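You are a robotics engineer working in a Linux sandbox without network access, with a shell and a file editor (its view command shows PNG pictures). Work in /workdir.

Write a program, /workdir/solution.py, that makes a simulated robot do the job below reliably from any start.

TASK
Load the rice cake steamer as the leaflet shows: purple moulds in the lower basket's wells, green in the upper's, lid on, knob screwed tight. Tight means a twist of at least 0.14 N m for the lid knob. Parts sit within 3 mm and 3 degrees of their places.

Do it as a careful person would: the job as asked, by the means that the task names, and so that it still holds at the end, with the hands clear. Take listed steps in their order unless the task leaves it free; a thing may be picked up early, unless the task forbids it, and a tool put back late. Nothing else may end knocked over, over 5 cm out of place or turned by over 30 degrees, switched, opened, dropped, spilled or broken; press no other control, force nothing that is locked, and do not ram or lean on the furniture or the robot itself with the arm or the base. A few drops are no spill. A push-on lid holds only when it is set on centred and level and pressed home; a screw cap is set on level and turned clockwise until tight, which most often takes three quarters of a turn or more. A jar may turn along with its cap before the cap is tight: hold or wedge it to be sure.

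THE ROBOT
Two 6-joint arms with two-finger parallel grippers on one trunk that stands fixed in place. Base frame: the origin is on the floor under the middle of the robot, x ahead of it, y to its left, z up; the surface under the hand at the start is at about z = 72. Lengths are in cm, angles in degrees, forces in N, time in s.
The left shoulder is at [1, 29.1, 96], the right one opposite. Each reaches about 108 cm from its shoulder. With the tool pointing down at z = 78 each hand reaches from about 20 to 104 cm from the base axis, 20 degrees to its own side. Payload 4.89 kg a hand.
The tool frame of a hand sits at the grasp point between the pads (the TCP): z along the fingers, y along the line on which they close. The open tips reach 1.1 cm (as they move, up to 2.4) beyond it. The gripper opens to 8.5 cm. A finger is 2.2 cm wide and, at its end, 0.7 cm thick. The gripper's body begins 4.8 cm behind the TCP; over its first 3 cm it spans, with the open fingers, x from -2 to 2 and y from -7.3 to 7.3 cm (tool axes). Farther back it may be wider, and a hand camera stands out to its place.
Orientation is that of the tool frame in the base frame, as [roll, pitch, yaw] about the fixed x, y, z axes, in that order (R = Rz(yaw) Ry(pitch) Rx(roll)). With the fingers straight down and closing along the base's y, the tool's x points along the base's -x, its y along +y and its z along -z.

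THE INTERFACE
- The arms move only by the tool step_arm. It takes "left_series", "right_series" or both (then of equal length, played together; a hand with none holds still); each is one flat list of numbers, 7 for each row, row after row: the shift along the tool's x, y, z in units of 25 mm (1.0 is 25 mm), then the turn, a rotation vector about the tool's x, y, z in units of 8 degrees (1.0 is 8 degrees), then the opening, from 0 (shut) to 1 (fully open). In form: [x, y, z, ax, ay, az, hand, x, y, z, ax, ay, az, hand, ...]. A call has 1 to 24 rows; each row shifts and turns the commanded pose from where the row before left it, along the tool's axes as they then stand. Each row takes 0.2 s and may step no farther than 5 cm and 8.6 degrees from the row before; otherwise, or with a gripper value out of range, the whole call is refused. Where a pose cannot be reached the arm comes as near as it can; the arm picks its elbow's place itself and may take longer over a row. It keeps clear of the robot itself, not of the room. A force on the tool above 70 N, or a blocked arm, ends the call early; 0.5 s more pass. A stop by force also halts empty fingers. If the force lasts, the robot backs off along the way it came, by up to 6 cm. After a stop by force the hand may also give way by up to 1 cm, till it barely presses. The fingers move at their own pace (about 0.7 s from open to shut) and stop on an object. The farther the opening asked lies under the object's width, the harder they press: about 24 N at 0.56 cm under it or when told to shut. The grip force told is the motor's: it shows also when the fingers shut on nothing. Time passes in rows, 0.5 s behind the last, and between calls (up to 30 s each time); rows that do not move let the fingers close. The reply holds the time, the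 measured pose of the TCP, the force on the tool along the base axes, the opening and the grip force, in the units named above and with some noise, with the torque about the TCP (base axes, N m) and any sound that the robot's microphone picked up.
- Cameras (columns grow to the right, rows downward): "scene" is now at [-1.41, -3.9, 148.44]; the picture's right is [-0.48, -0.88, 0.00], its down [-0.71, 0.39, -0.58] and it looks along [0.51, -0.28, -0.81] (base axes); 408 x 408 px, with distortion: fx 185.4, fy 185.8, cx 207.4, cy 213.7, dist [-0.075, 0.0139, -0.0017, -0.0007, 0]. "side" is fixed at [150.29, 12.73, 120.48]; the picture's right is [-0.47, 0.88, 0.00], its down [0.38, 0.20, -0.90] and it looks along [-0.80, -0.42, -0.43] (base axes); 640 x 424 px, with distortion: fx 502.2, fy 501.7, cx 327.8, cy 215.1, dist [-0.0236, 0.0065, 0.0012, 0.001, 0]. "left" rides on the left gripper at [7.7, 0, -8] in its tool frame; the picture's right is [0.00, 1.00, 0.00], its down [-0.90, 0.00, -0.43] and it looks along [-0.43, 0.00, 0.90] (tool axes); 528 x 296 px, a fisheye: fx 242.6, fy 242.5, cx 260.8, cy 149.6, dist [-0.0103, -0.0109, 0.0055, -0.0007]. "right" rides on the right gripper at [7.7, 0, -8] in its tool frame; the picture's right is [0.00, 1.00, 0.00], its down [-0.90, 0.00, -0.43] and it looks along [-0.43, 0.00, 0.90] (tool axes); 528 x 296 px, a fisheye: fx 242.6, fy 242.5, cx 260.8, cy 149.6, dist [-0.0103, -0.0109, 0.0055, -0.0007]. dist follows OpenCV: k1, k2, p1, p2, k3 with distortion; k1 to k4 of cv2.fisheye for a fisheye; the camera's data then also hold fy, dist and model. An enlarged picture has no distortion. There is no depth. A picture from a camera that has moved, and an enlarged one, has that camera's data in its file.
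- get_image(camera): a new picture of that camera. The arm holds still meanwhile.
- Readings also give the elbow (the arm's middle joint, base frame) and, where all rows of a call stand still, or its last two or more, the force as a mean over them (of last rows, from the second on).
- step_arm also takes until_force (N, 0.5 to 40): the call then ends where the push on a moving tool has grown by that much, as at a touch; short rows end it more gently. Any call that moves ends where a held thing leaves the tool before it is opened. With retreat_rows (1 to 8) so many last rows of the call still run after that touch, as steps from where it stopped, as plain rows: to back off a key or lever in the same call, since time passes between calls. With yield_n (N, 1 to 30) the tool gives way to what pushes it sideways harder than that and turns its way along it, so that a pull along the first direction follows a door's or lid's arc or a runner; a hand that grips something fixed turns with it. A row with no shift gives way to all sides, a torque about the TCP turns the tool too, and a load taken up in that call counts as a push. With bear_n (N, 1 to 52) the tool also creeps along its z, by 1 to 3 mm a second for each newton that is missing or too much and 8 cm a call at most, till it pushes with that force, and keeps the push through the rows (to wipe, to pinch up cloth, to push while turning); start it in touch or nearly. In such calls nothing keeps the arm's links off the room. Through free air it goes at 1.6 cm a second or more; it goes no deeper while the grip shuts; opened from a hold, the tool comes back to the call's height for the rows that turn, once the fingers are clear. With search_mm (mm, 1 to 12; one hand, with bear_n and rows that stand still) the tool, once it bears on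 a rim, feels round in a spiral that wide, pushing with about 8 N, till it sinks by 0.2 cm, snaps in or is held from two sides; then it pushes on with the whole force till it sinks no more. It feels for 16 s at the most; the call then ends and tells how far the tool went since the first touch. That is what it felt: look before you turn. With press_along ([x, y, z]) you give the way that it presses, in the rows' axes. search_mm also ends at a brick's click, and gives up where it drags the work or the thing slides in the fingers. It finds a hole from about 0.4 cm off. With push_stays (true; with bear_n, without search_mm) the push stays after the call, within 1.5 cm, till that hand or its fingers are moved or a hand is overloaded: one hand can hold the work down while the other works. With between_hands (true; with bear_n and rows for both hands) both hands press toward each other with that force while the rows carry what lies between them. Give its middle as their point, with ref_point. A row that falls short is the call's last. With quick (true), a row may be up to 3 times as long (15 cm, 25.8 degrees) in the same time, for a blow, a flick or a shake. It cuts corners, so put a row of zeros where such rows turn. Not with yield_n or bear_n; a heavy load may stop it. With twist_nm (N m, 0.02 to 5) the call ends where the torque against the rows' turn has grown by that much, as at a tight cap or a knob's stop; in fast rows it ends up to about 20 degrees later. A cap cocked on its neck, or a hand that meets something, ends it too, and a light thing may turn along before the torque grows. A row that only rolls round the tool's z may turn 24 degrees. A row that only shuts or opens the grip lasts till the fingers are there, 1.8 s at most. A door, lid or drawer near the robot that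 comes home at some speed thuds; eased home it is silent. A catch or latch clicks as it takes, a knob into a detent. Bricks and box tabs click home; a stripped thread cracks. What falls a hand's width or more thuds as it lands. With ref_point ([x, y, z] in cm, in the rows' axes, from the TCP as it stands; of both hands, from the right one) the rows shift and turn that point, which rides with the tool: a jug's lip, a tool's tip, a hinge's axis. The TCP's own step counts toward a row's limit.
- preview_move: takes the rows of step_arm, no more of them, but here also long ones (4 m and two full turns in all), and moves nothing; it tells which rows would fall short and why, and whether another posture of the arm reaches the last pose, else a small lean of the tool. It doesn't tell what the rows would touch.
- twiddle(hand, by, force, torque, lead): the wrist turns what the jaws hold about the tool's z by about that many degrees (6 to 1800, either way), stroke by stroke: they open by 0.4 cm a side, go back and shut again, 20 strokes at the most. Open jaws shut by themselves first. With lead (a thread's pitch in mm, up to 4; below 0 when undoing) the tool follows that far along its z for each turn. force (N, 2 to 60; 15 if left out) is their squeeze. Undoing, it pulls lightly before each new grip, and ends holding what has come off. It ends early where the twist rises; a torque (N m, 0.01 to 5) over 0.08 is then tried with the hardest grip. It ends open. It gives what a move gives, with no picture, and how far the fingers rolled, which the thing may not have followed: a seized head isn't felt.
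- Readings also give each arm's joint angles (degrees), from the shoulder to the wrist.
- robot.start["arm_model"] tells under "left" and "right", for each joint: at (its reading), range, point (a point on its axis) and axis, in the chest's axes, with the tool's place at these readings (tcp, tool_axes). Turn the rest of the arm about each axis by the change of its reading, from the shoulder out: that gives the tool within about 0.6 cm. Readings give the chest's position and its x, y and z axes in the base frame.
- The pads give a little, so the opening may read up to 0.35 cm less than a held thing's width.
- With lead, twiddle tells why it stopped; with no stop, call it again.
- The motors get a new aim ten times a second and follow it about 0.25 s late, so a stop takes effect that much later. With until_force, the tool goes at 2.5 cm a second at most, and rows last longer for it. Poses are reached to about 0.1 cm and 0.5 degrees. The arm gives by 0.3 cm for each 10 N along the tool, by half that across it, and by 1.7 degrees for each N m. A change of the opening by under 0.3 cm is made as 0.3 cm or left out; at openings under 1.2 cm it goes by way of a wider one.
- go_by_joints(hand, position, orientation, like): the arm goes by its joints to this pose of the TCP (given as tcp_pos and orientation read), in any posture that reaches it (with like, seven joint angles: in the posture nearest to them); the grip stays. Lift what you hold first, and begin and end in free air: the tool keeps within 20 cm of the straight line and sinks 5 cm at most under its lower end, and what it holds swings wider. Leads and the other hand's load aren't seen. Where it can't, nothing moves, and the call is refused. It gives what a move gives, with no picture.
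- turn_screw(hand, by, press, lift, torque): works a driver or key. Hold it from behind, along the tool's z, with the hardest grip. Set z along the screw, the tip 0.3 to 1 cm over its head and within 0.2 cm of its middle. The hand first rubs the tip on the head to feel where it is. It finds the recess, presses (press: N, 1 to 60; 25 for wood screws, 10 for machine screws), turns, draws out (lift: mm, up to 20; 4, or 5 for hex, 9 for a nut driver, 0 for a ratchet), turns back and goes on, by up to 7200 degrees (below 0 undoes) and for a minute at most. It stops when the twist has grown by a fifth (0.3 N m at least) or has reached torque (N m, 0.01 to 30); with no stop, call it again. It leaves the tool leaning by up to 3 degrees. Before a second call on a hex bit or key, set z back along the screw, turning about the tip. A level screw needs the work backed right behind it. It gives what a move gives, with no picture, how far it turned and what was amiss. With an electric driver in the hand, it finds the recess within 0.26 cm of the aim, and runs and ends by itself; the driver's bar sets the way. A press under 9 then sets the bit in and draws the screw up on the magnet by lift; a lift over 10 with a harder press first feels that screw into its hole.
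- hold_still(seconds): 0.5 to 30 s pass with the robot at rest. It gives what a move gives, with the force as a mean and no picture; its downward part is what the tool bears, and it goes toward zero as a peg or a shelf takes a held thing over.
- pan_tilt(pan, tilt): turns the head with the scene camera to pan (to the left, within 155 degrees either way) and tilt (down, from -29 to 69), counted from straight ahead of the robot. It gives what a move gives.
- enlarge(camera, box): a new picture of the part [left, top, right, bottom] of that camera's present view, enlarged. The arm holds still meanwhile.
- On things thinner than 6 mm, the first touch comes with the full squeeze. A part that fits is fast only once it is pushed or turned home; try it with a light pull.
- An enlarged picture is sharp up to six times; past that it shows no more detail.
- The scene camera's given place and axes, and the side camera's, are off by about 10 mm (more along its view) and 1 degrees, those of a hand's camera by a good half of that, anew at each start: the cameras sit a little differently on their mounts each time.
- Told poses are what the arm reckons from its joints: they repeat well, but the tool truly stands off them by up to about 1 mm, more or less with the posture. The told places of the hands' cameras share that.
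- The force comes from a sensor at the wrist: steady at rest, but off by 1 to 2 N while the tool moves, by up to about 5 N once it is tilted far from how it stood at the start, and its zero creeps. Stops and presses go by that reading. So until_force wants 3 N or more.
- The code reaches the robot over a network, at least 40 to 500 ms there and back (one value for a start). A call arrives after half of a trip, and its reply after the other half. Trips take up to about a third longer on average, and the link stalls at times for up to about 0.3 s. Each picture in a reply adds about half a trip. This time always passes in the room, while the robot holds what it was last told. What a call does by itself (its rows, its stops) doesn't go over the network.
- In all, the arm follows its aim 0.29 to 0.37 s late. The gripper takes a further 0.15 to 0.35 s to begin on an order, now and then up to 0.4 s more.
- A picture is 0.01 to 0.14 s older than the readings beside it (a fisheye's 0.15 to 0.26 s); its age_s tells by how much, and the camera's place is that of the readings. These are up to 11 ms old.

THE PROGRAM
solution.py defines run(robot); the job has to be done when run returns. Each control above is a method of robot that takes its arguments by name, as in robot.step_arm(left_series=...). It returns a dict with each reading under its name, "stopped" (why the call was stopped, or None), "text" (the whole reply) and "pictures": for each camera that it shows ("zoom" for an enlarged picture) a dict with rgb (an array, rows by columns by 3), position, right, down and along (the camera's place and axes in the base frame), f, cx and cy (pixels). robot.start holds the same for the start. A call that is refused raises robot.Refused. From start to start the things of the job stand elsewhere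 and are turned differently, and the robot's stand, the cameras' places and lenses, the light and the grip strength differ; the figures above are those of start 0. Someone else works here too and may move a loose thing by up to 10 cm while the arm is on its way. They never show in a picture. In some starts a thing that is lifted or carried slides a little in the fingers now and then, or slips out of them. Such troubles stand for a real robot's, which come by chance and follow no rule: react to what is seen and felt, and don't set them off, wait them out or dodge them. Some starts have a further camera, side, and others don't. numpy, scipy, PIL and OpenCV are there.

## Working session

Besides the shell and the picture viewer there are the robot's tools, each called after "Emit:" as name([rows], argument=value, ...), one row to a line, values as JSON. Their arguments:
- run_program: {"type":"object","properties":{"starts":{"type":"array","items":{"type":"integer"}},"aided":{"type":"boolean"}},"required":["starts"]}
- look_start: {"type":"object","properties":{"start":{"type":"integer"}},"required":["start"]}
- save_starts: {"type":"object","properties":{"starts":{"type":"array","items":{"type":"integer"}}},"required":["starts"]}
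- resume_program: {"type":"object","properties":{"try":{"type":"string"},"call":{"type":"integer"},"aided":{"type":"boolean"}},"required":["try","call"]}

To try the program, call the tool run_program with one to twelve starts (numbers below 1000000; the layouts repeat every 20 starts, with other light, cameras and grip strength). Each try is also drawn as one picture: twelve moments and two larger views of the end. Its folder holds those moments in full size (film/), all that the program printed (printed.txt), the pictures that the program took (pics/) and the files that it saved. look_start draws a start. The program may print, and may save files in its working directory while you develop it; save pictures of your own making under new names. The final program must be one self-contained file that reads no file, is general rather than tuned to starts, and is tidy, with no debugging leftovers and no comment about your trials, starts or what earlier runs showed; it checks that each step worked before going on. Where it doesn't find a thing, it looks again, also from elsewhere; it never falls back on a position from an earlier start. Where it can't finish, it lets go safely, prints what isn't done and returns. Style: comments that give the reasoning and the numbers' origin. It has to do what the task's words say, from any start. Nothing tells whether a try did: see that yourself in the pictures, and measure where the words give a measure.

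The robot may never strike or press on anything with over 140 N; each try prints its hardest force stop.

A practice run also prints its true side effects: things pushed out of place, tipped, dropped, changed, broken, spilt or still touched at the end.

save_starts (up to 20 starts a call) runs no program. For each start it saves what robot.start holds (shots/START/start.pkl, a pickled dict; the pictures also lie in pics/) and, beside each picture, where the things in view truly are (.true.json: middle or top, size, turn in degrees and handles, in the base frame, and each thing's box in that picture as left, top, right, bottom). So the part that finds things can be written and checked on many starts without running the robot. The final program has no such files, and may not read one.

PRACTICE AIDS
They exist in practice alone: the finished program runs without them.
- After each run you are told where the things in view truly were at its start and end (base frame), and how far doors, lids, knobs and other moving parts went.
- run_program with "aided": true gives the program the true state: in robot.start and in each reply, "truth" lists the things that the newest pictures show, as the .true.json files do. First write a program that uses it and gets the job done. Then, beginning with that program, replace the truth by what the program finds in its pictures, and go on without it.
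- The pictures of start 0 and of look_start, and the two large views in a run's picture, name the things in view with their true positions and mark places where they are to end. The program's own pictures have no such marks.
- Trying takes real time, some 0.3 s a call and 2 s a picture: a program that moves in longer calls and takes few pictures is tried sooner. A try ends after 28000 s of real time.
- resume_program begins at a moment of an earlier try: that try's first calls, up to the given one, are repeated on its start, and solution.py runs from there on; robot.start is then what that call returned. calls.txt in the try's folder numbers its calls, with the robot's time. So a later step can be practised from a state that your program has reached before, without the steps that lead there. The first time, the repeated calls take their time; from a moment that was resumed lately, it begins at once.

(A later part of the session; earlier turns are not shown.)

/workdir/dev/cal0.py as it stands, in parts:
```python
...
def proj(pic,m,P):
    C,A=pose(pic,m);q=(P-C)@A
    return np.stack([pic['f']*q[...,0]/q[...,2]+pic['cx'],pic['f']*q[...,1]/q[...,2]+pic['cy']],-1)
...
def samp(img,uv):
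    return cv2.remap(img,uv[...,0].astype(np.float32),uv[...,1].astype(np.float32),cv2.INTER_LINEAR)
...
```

View /workdir/m.png

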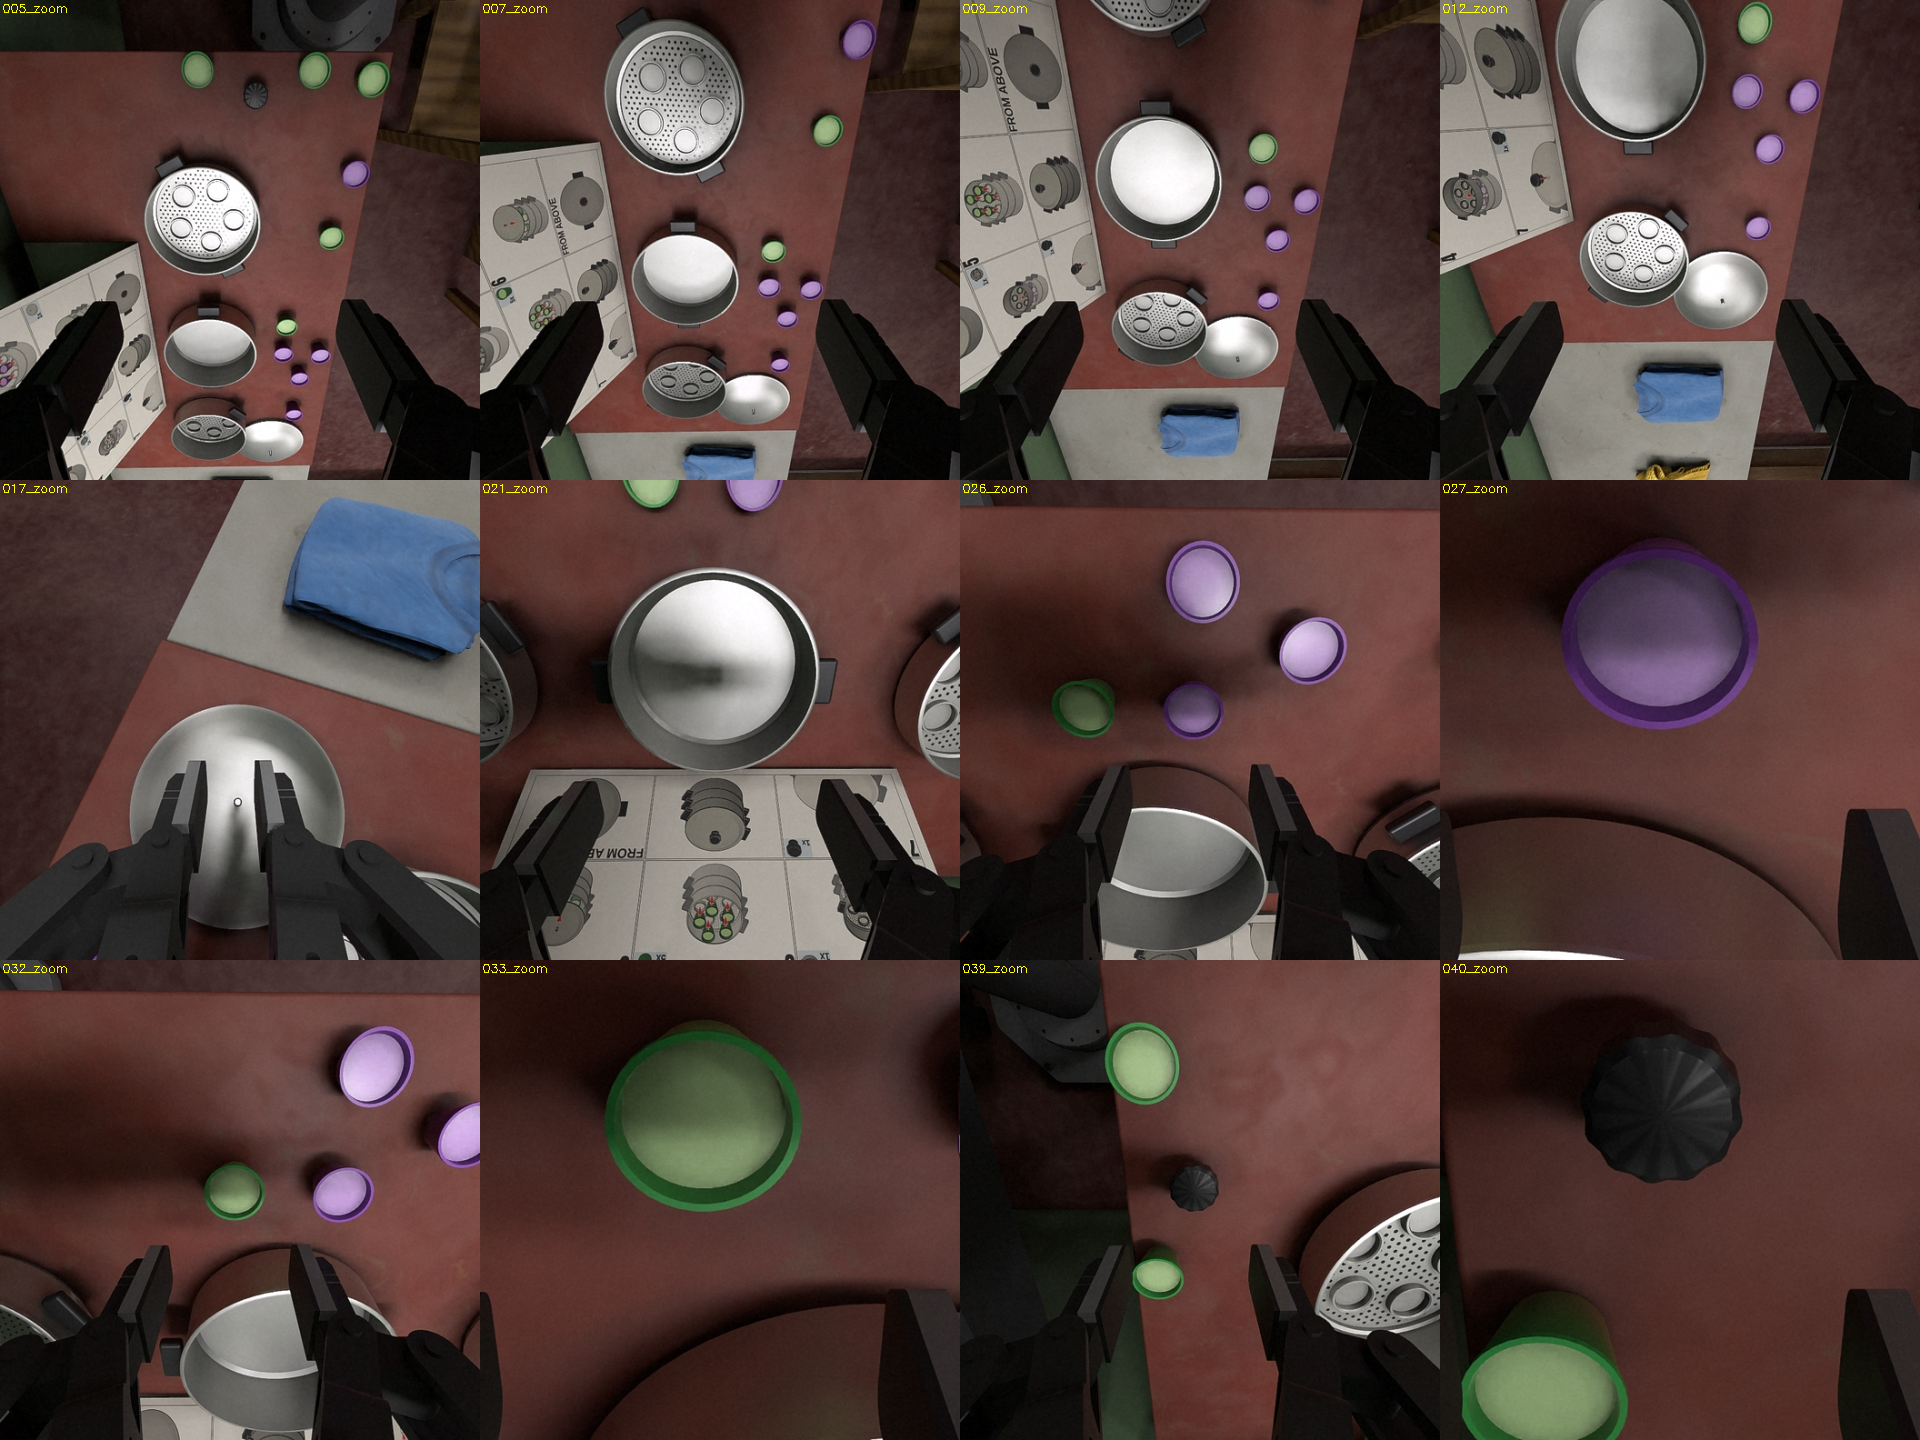

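View /workdir/lay.png

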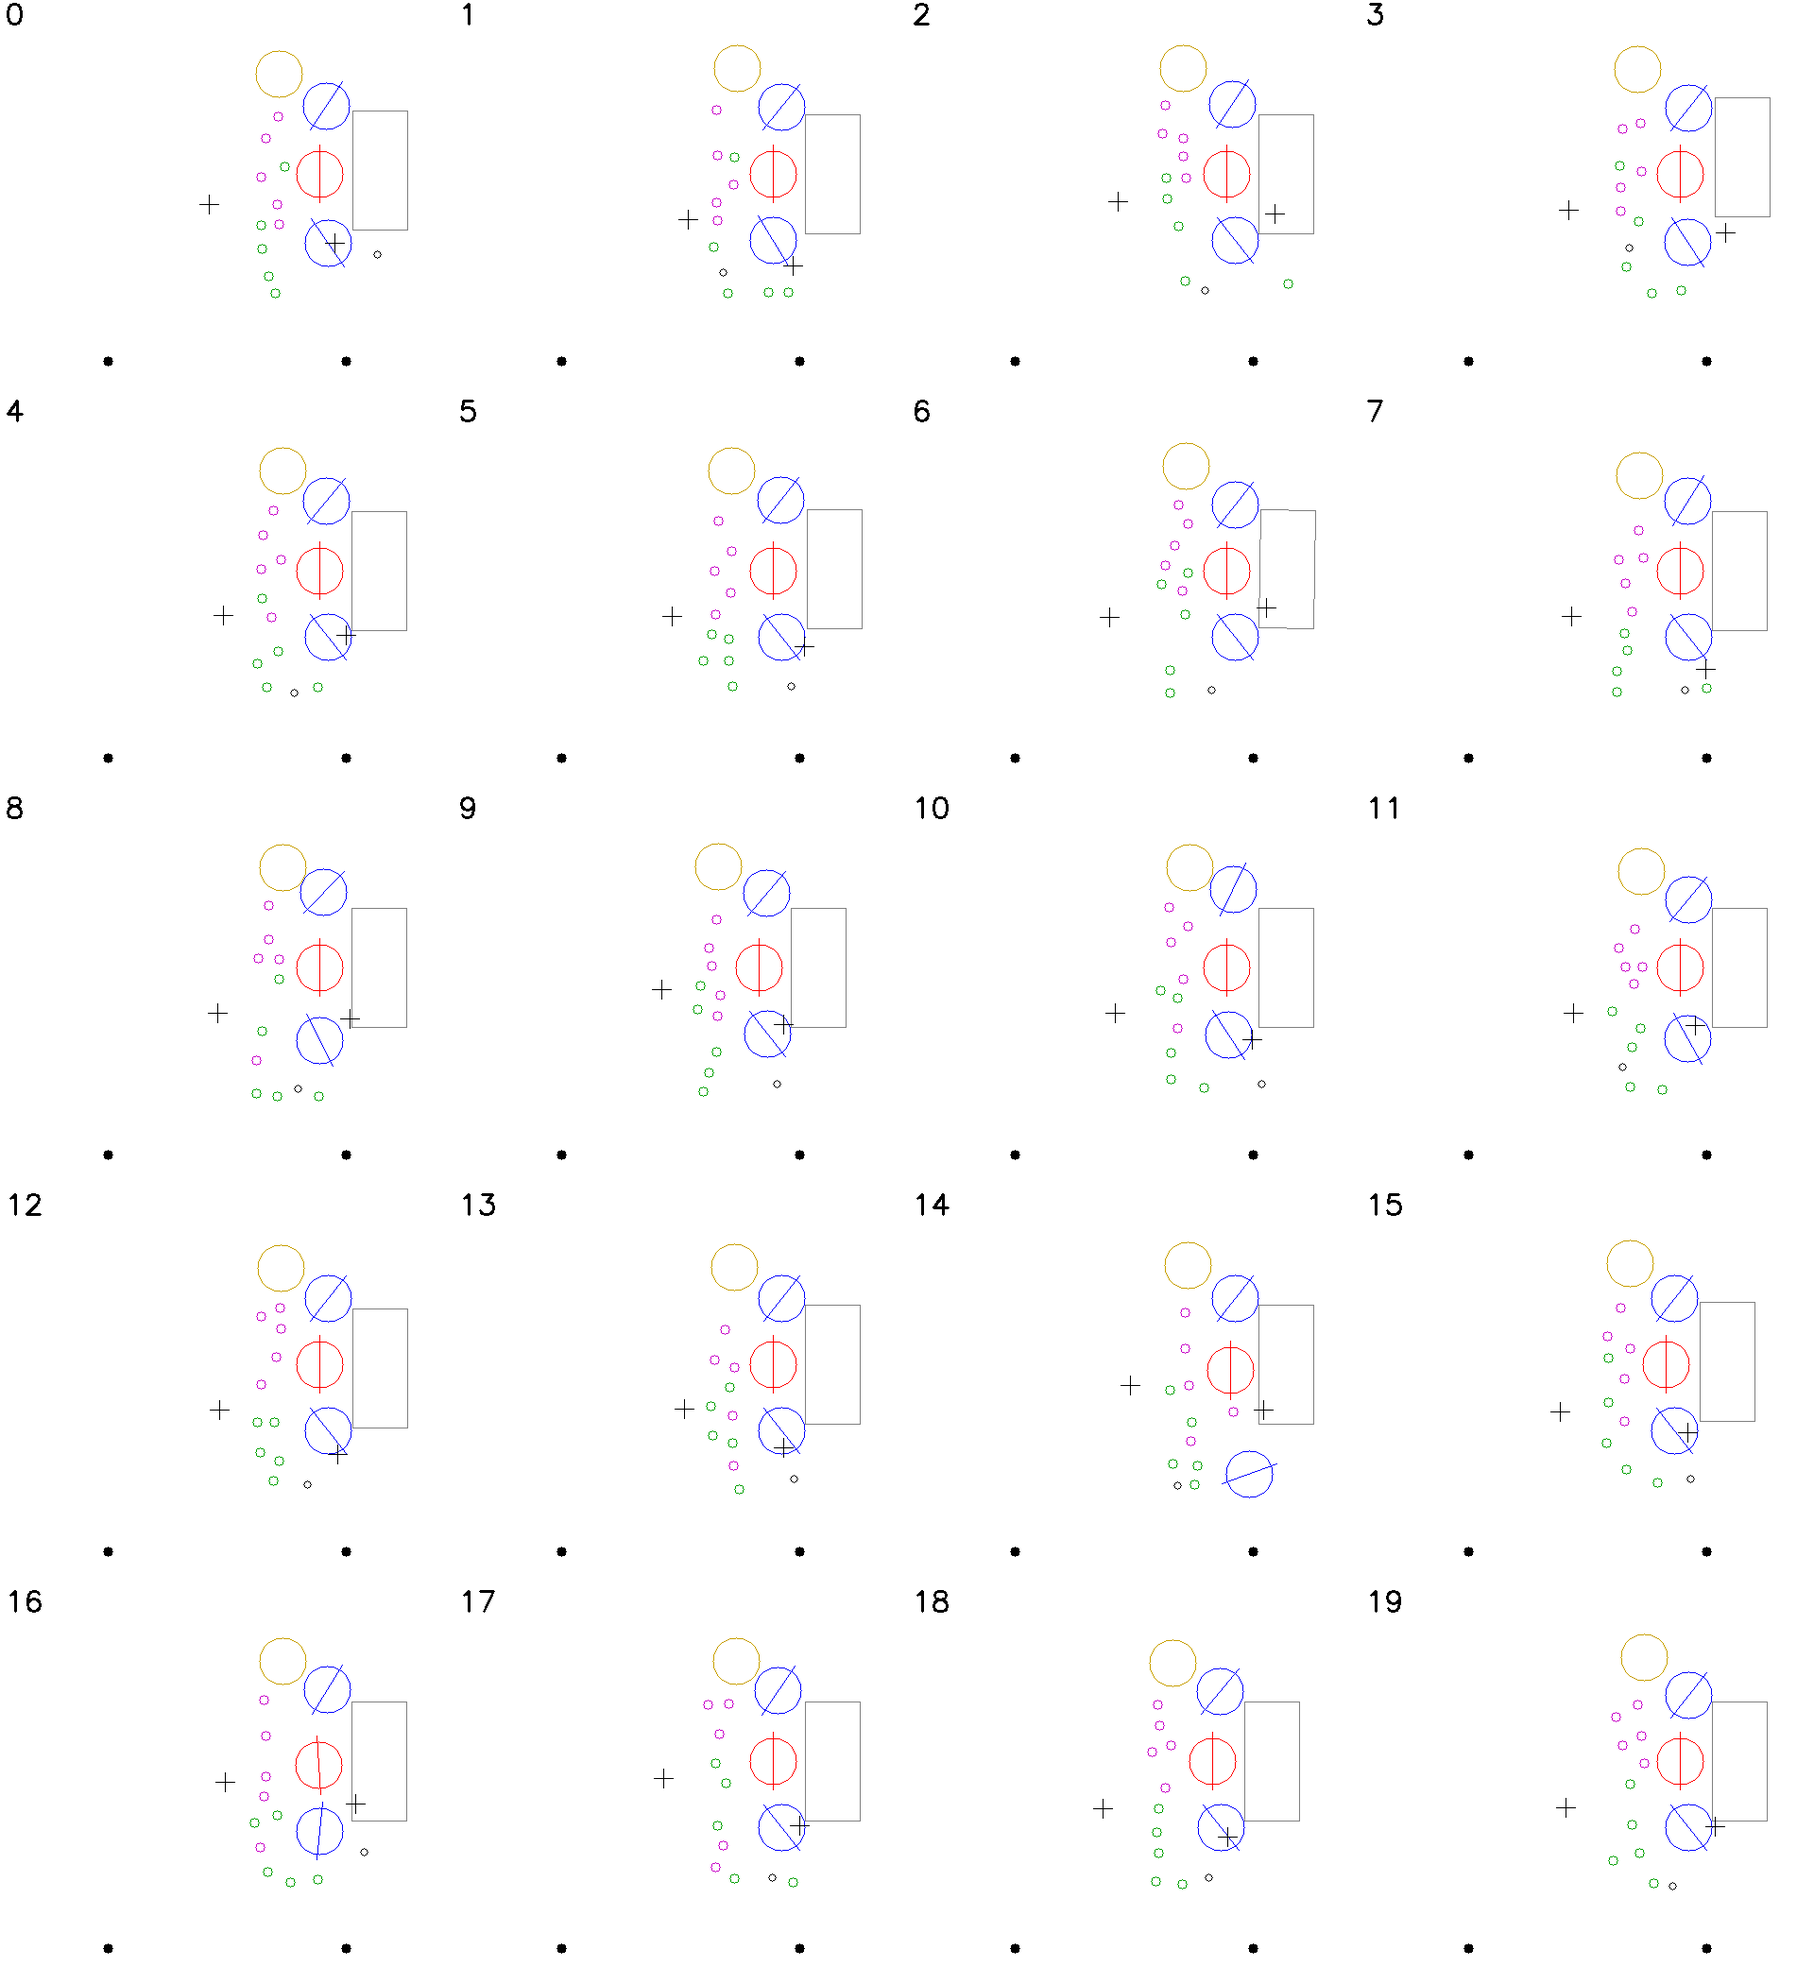

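```bash
cd /workdir/dev; cat > st.py <<'E'
from cal0 import *
import glob
m=np.zeros(6)
for f in sorted(glob.glob('../runs/010_*/log.pkl')):
    log=pickle.load(open(f,'rb'));out={}
    T=log[0]['truth']
    for l in log[:4]:
        p=l['pic'];im=cv2.GaussianBlur(p['rgb'].astype(np.float32),(0,0),1)
        for t in l['truth']:
            c=np.array(t['centre']);c[2]=t['foot_top_z'][1]
            n=t['name']
            if 'mould' in n:c[2]-=.6
            if 'pot' in n:c[2]=72.5
            if n=='steamer lid':c[0]+=3
            if 'leaf' in n: c=np.array([c[0],c[1]+8,75])
            uv=proj(p,m,c[None,None])
            if (uv>10).all() and uv[0,0,0]<518 and uv[0,0,1]<330: out.setdefault(n,[]).append(samp(im,uv)[0,0])
        out.setdefault('table',[]).append(samp(im,proj(p,m,np.array([[[l['p'][0]+5,-8.5,72]]])))[0,0])
    print(f[8:-8],{k.split()[0][:3]+k.split()[-1][:3]:np.median(v,0).round().astype(int).tolist() for k,v in out.items()})
for s in range(20):
    d=pickle.load(open(f'../shots/{s}/start.pkl','rb'));im=d['pictures']['right']['rgb'].reshape(-1,3).astype(float)+1
    red=np.log(im[:,0]/im[:,1:].mean(1));t=(red>.4)&(im[:,0]>70);w=(abs(red)<.25)&(im.min(1)>120)&(im.max(1)<240)
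    print(s,np.median(im[t],0),np.median(red[t]).round(2),np.median(np.log(im[w]/im[w,1:2]),0).round(2),w.sum(),end=' | ' if s%2==0 else '\n')
E
python3 st.py
cat > hp.py <<'E'
from cal0 import *
m,c,R=pickle.load(open('cal0.pkl','rb'))
log=pickle.load(open('../runs/004_start0/log.pkl','rb'));l3=pickle.load(open('../runs/003_start0/log.pkl','rb'))
def rect(p,c,z,half,res,yaw=0):
    g=np.arange(-half,half+1e-6,res);X,Y=np.meshgrid(g,-g);a=np.radians(yaw)
    P=np.stack([c[0]+X*np.cos(a)-Y*np.sin(a),c[1]+X*np.sin(a)+Y*np.cos(a),z+0*X],-1)
    return samp(p['rgb'],proj(p,m,P))
ims=[]
for p in (l3[11]['pic'],l3[17]['pic']):
    im=cv2.convertScaleAbs(rect(p,c,72.4,9,.02,-145),alpha=1.2)
    for j in range(-12,13):
        for i in range(-12,13):
            q=np.array([(i+(j%2)/2)*.746,j*.646])
            W=4.6*np.array([[np.cos(a),np.sin(a)] for a in np.radians(90+72*np.arange(5))])
            if np.linalg.norm(q)<7.2 and np.linalg.norm(W-q,axis=1).min()>2.0: cv2.circle(im,(int(450+q[0]/.02),int(450-q[1]/.02)),2,(255,0,0),-1)
    ims.append(im)
cv2.imwrite('../m.png',np.hstack(ims)[:,:,::-1])
E
python3 hp.py
```

```text
010_start1 {'purmou': [184, 144, 185], 'stebas': [233, 228, 222], 'gremou': [169, 188, 130], 'lidkno': [82, 78, 74], 'tabtab': [120, 70, 60], 'stepot': [241, 236, 230], 'stelea': [93, 86, 75]}
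010_start14 {'purmou': [178, 147, 195], 'stebas': [191, 191, 188], 'gremou': [165, 193, 140], 'lidkno': [51, 51, 52], 'tabtab': [107, 65, 59], 'stepot': [230, 229, 230], 'stelea': [64, 62, 58]}
010_start16 {'purmou': [193, 153, 198], 'stebas': [233, 230, 221], 'gremou': [175, 197, 139], 'lidkno': [53, 52, 49], 'tabtab': [122, 71, 60], 'stepot': [245, 242, 237], 'stelea': [93, 87, 77]}
010_start19 {'stebas': [218, 218, 210], 'gremou': [166, 191, 137], 'lidkno': [46, 46, 45], 'tabtab': [118, 73, 64], 'stepot': [240, 239, 231], 'purmou': [169, 139, 182], 'stelea': [82, 80, 72]}
010_start6 {'stebas': [224, 219, 215], 'gremou': [175, 193, 136], 'lidkno': [62, 58, 57], 'tabtab': [121, 70, 61], 'stepot': [234, 229, 228], 'purmou': [192, 153, 196], 'stelea': [88, 81, 72]}
010_start8 {'purmou': [172, 138, 191], 'stebas': [193, 192, 190], 'gremou': [156, 179, 131], 'lidkno': [59, 58, 59], 'tabtab': [105, 65, 59], 'stepot': [239, 237, 237], 'stelea': [74, 72, 67]}
0 [126.  78.  68.] 0.53 [ 0.03  0.   -0.09] 16734 | 1 [156.  97.  83.] 0.54 [ 0.05  0.   -0.08] 7980
2 [130.  78.  69.] 0.51 [ 0.01  0.   -0.05] 39732 | 3 [131.  84.  74.] 0.49 [-0.02  0.   -0.04] 13716
4 [131.  82.  72.] 0.52 [ 0.02  0.   -0.07] 13890 | 5 [139.  85.  75.] 0.55 [ 0.04  0.   -0.06] 8951
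6 [152.  87.  74.] 0.56 [ 0.06  0.   -0.09] 33488 | 7 [132.  79.  72.] 0.53 [ 0.04  0.   -0.02] 19674
8 [157.  96.  87.] 0.51 [ 0.03  0.   -0.05] 18440 | 9 [136.  87.  76.] 0.48 [-0.03  0.   -0.06] 21874
10 [160. 101.  87.] 0.54 [ 0.04  0.   -0.1 ] 8229 | 11 [170. 108.  98.] 0.48 [ 0.01  0.   -0.05] 12635
12 [145.  90.  82.] 0.51 [ 0.    0.   -0.01] 22997 | 13 [154.  95.  84.] 0.51 [ 0.02  0.   -0.06] 8714
14 [152.  94.  85.] 0.5 [ 0.02  0.   -0.04] 32853 | 15 [139.  90.  82.] 0.46 [-0.04  0.    0.02] 34854
16 [168. 101.  87.] 0.54 [ 0.05  0.   -0.1 ] 17892 | 17 [142.  89.  79.] 0.52 [ 0.04  0.   -0.06] 10675
18 [138.  87.  77.] 0.48 [-0.02  0.   -0.04] 14609 | 19 [138.  88.  77.] 0.53 [ 0.02  0.   -0.07] 9336
```

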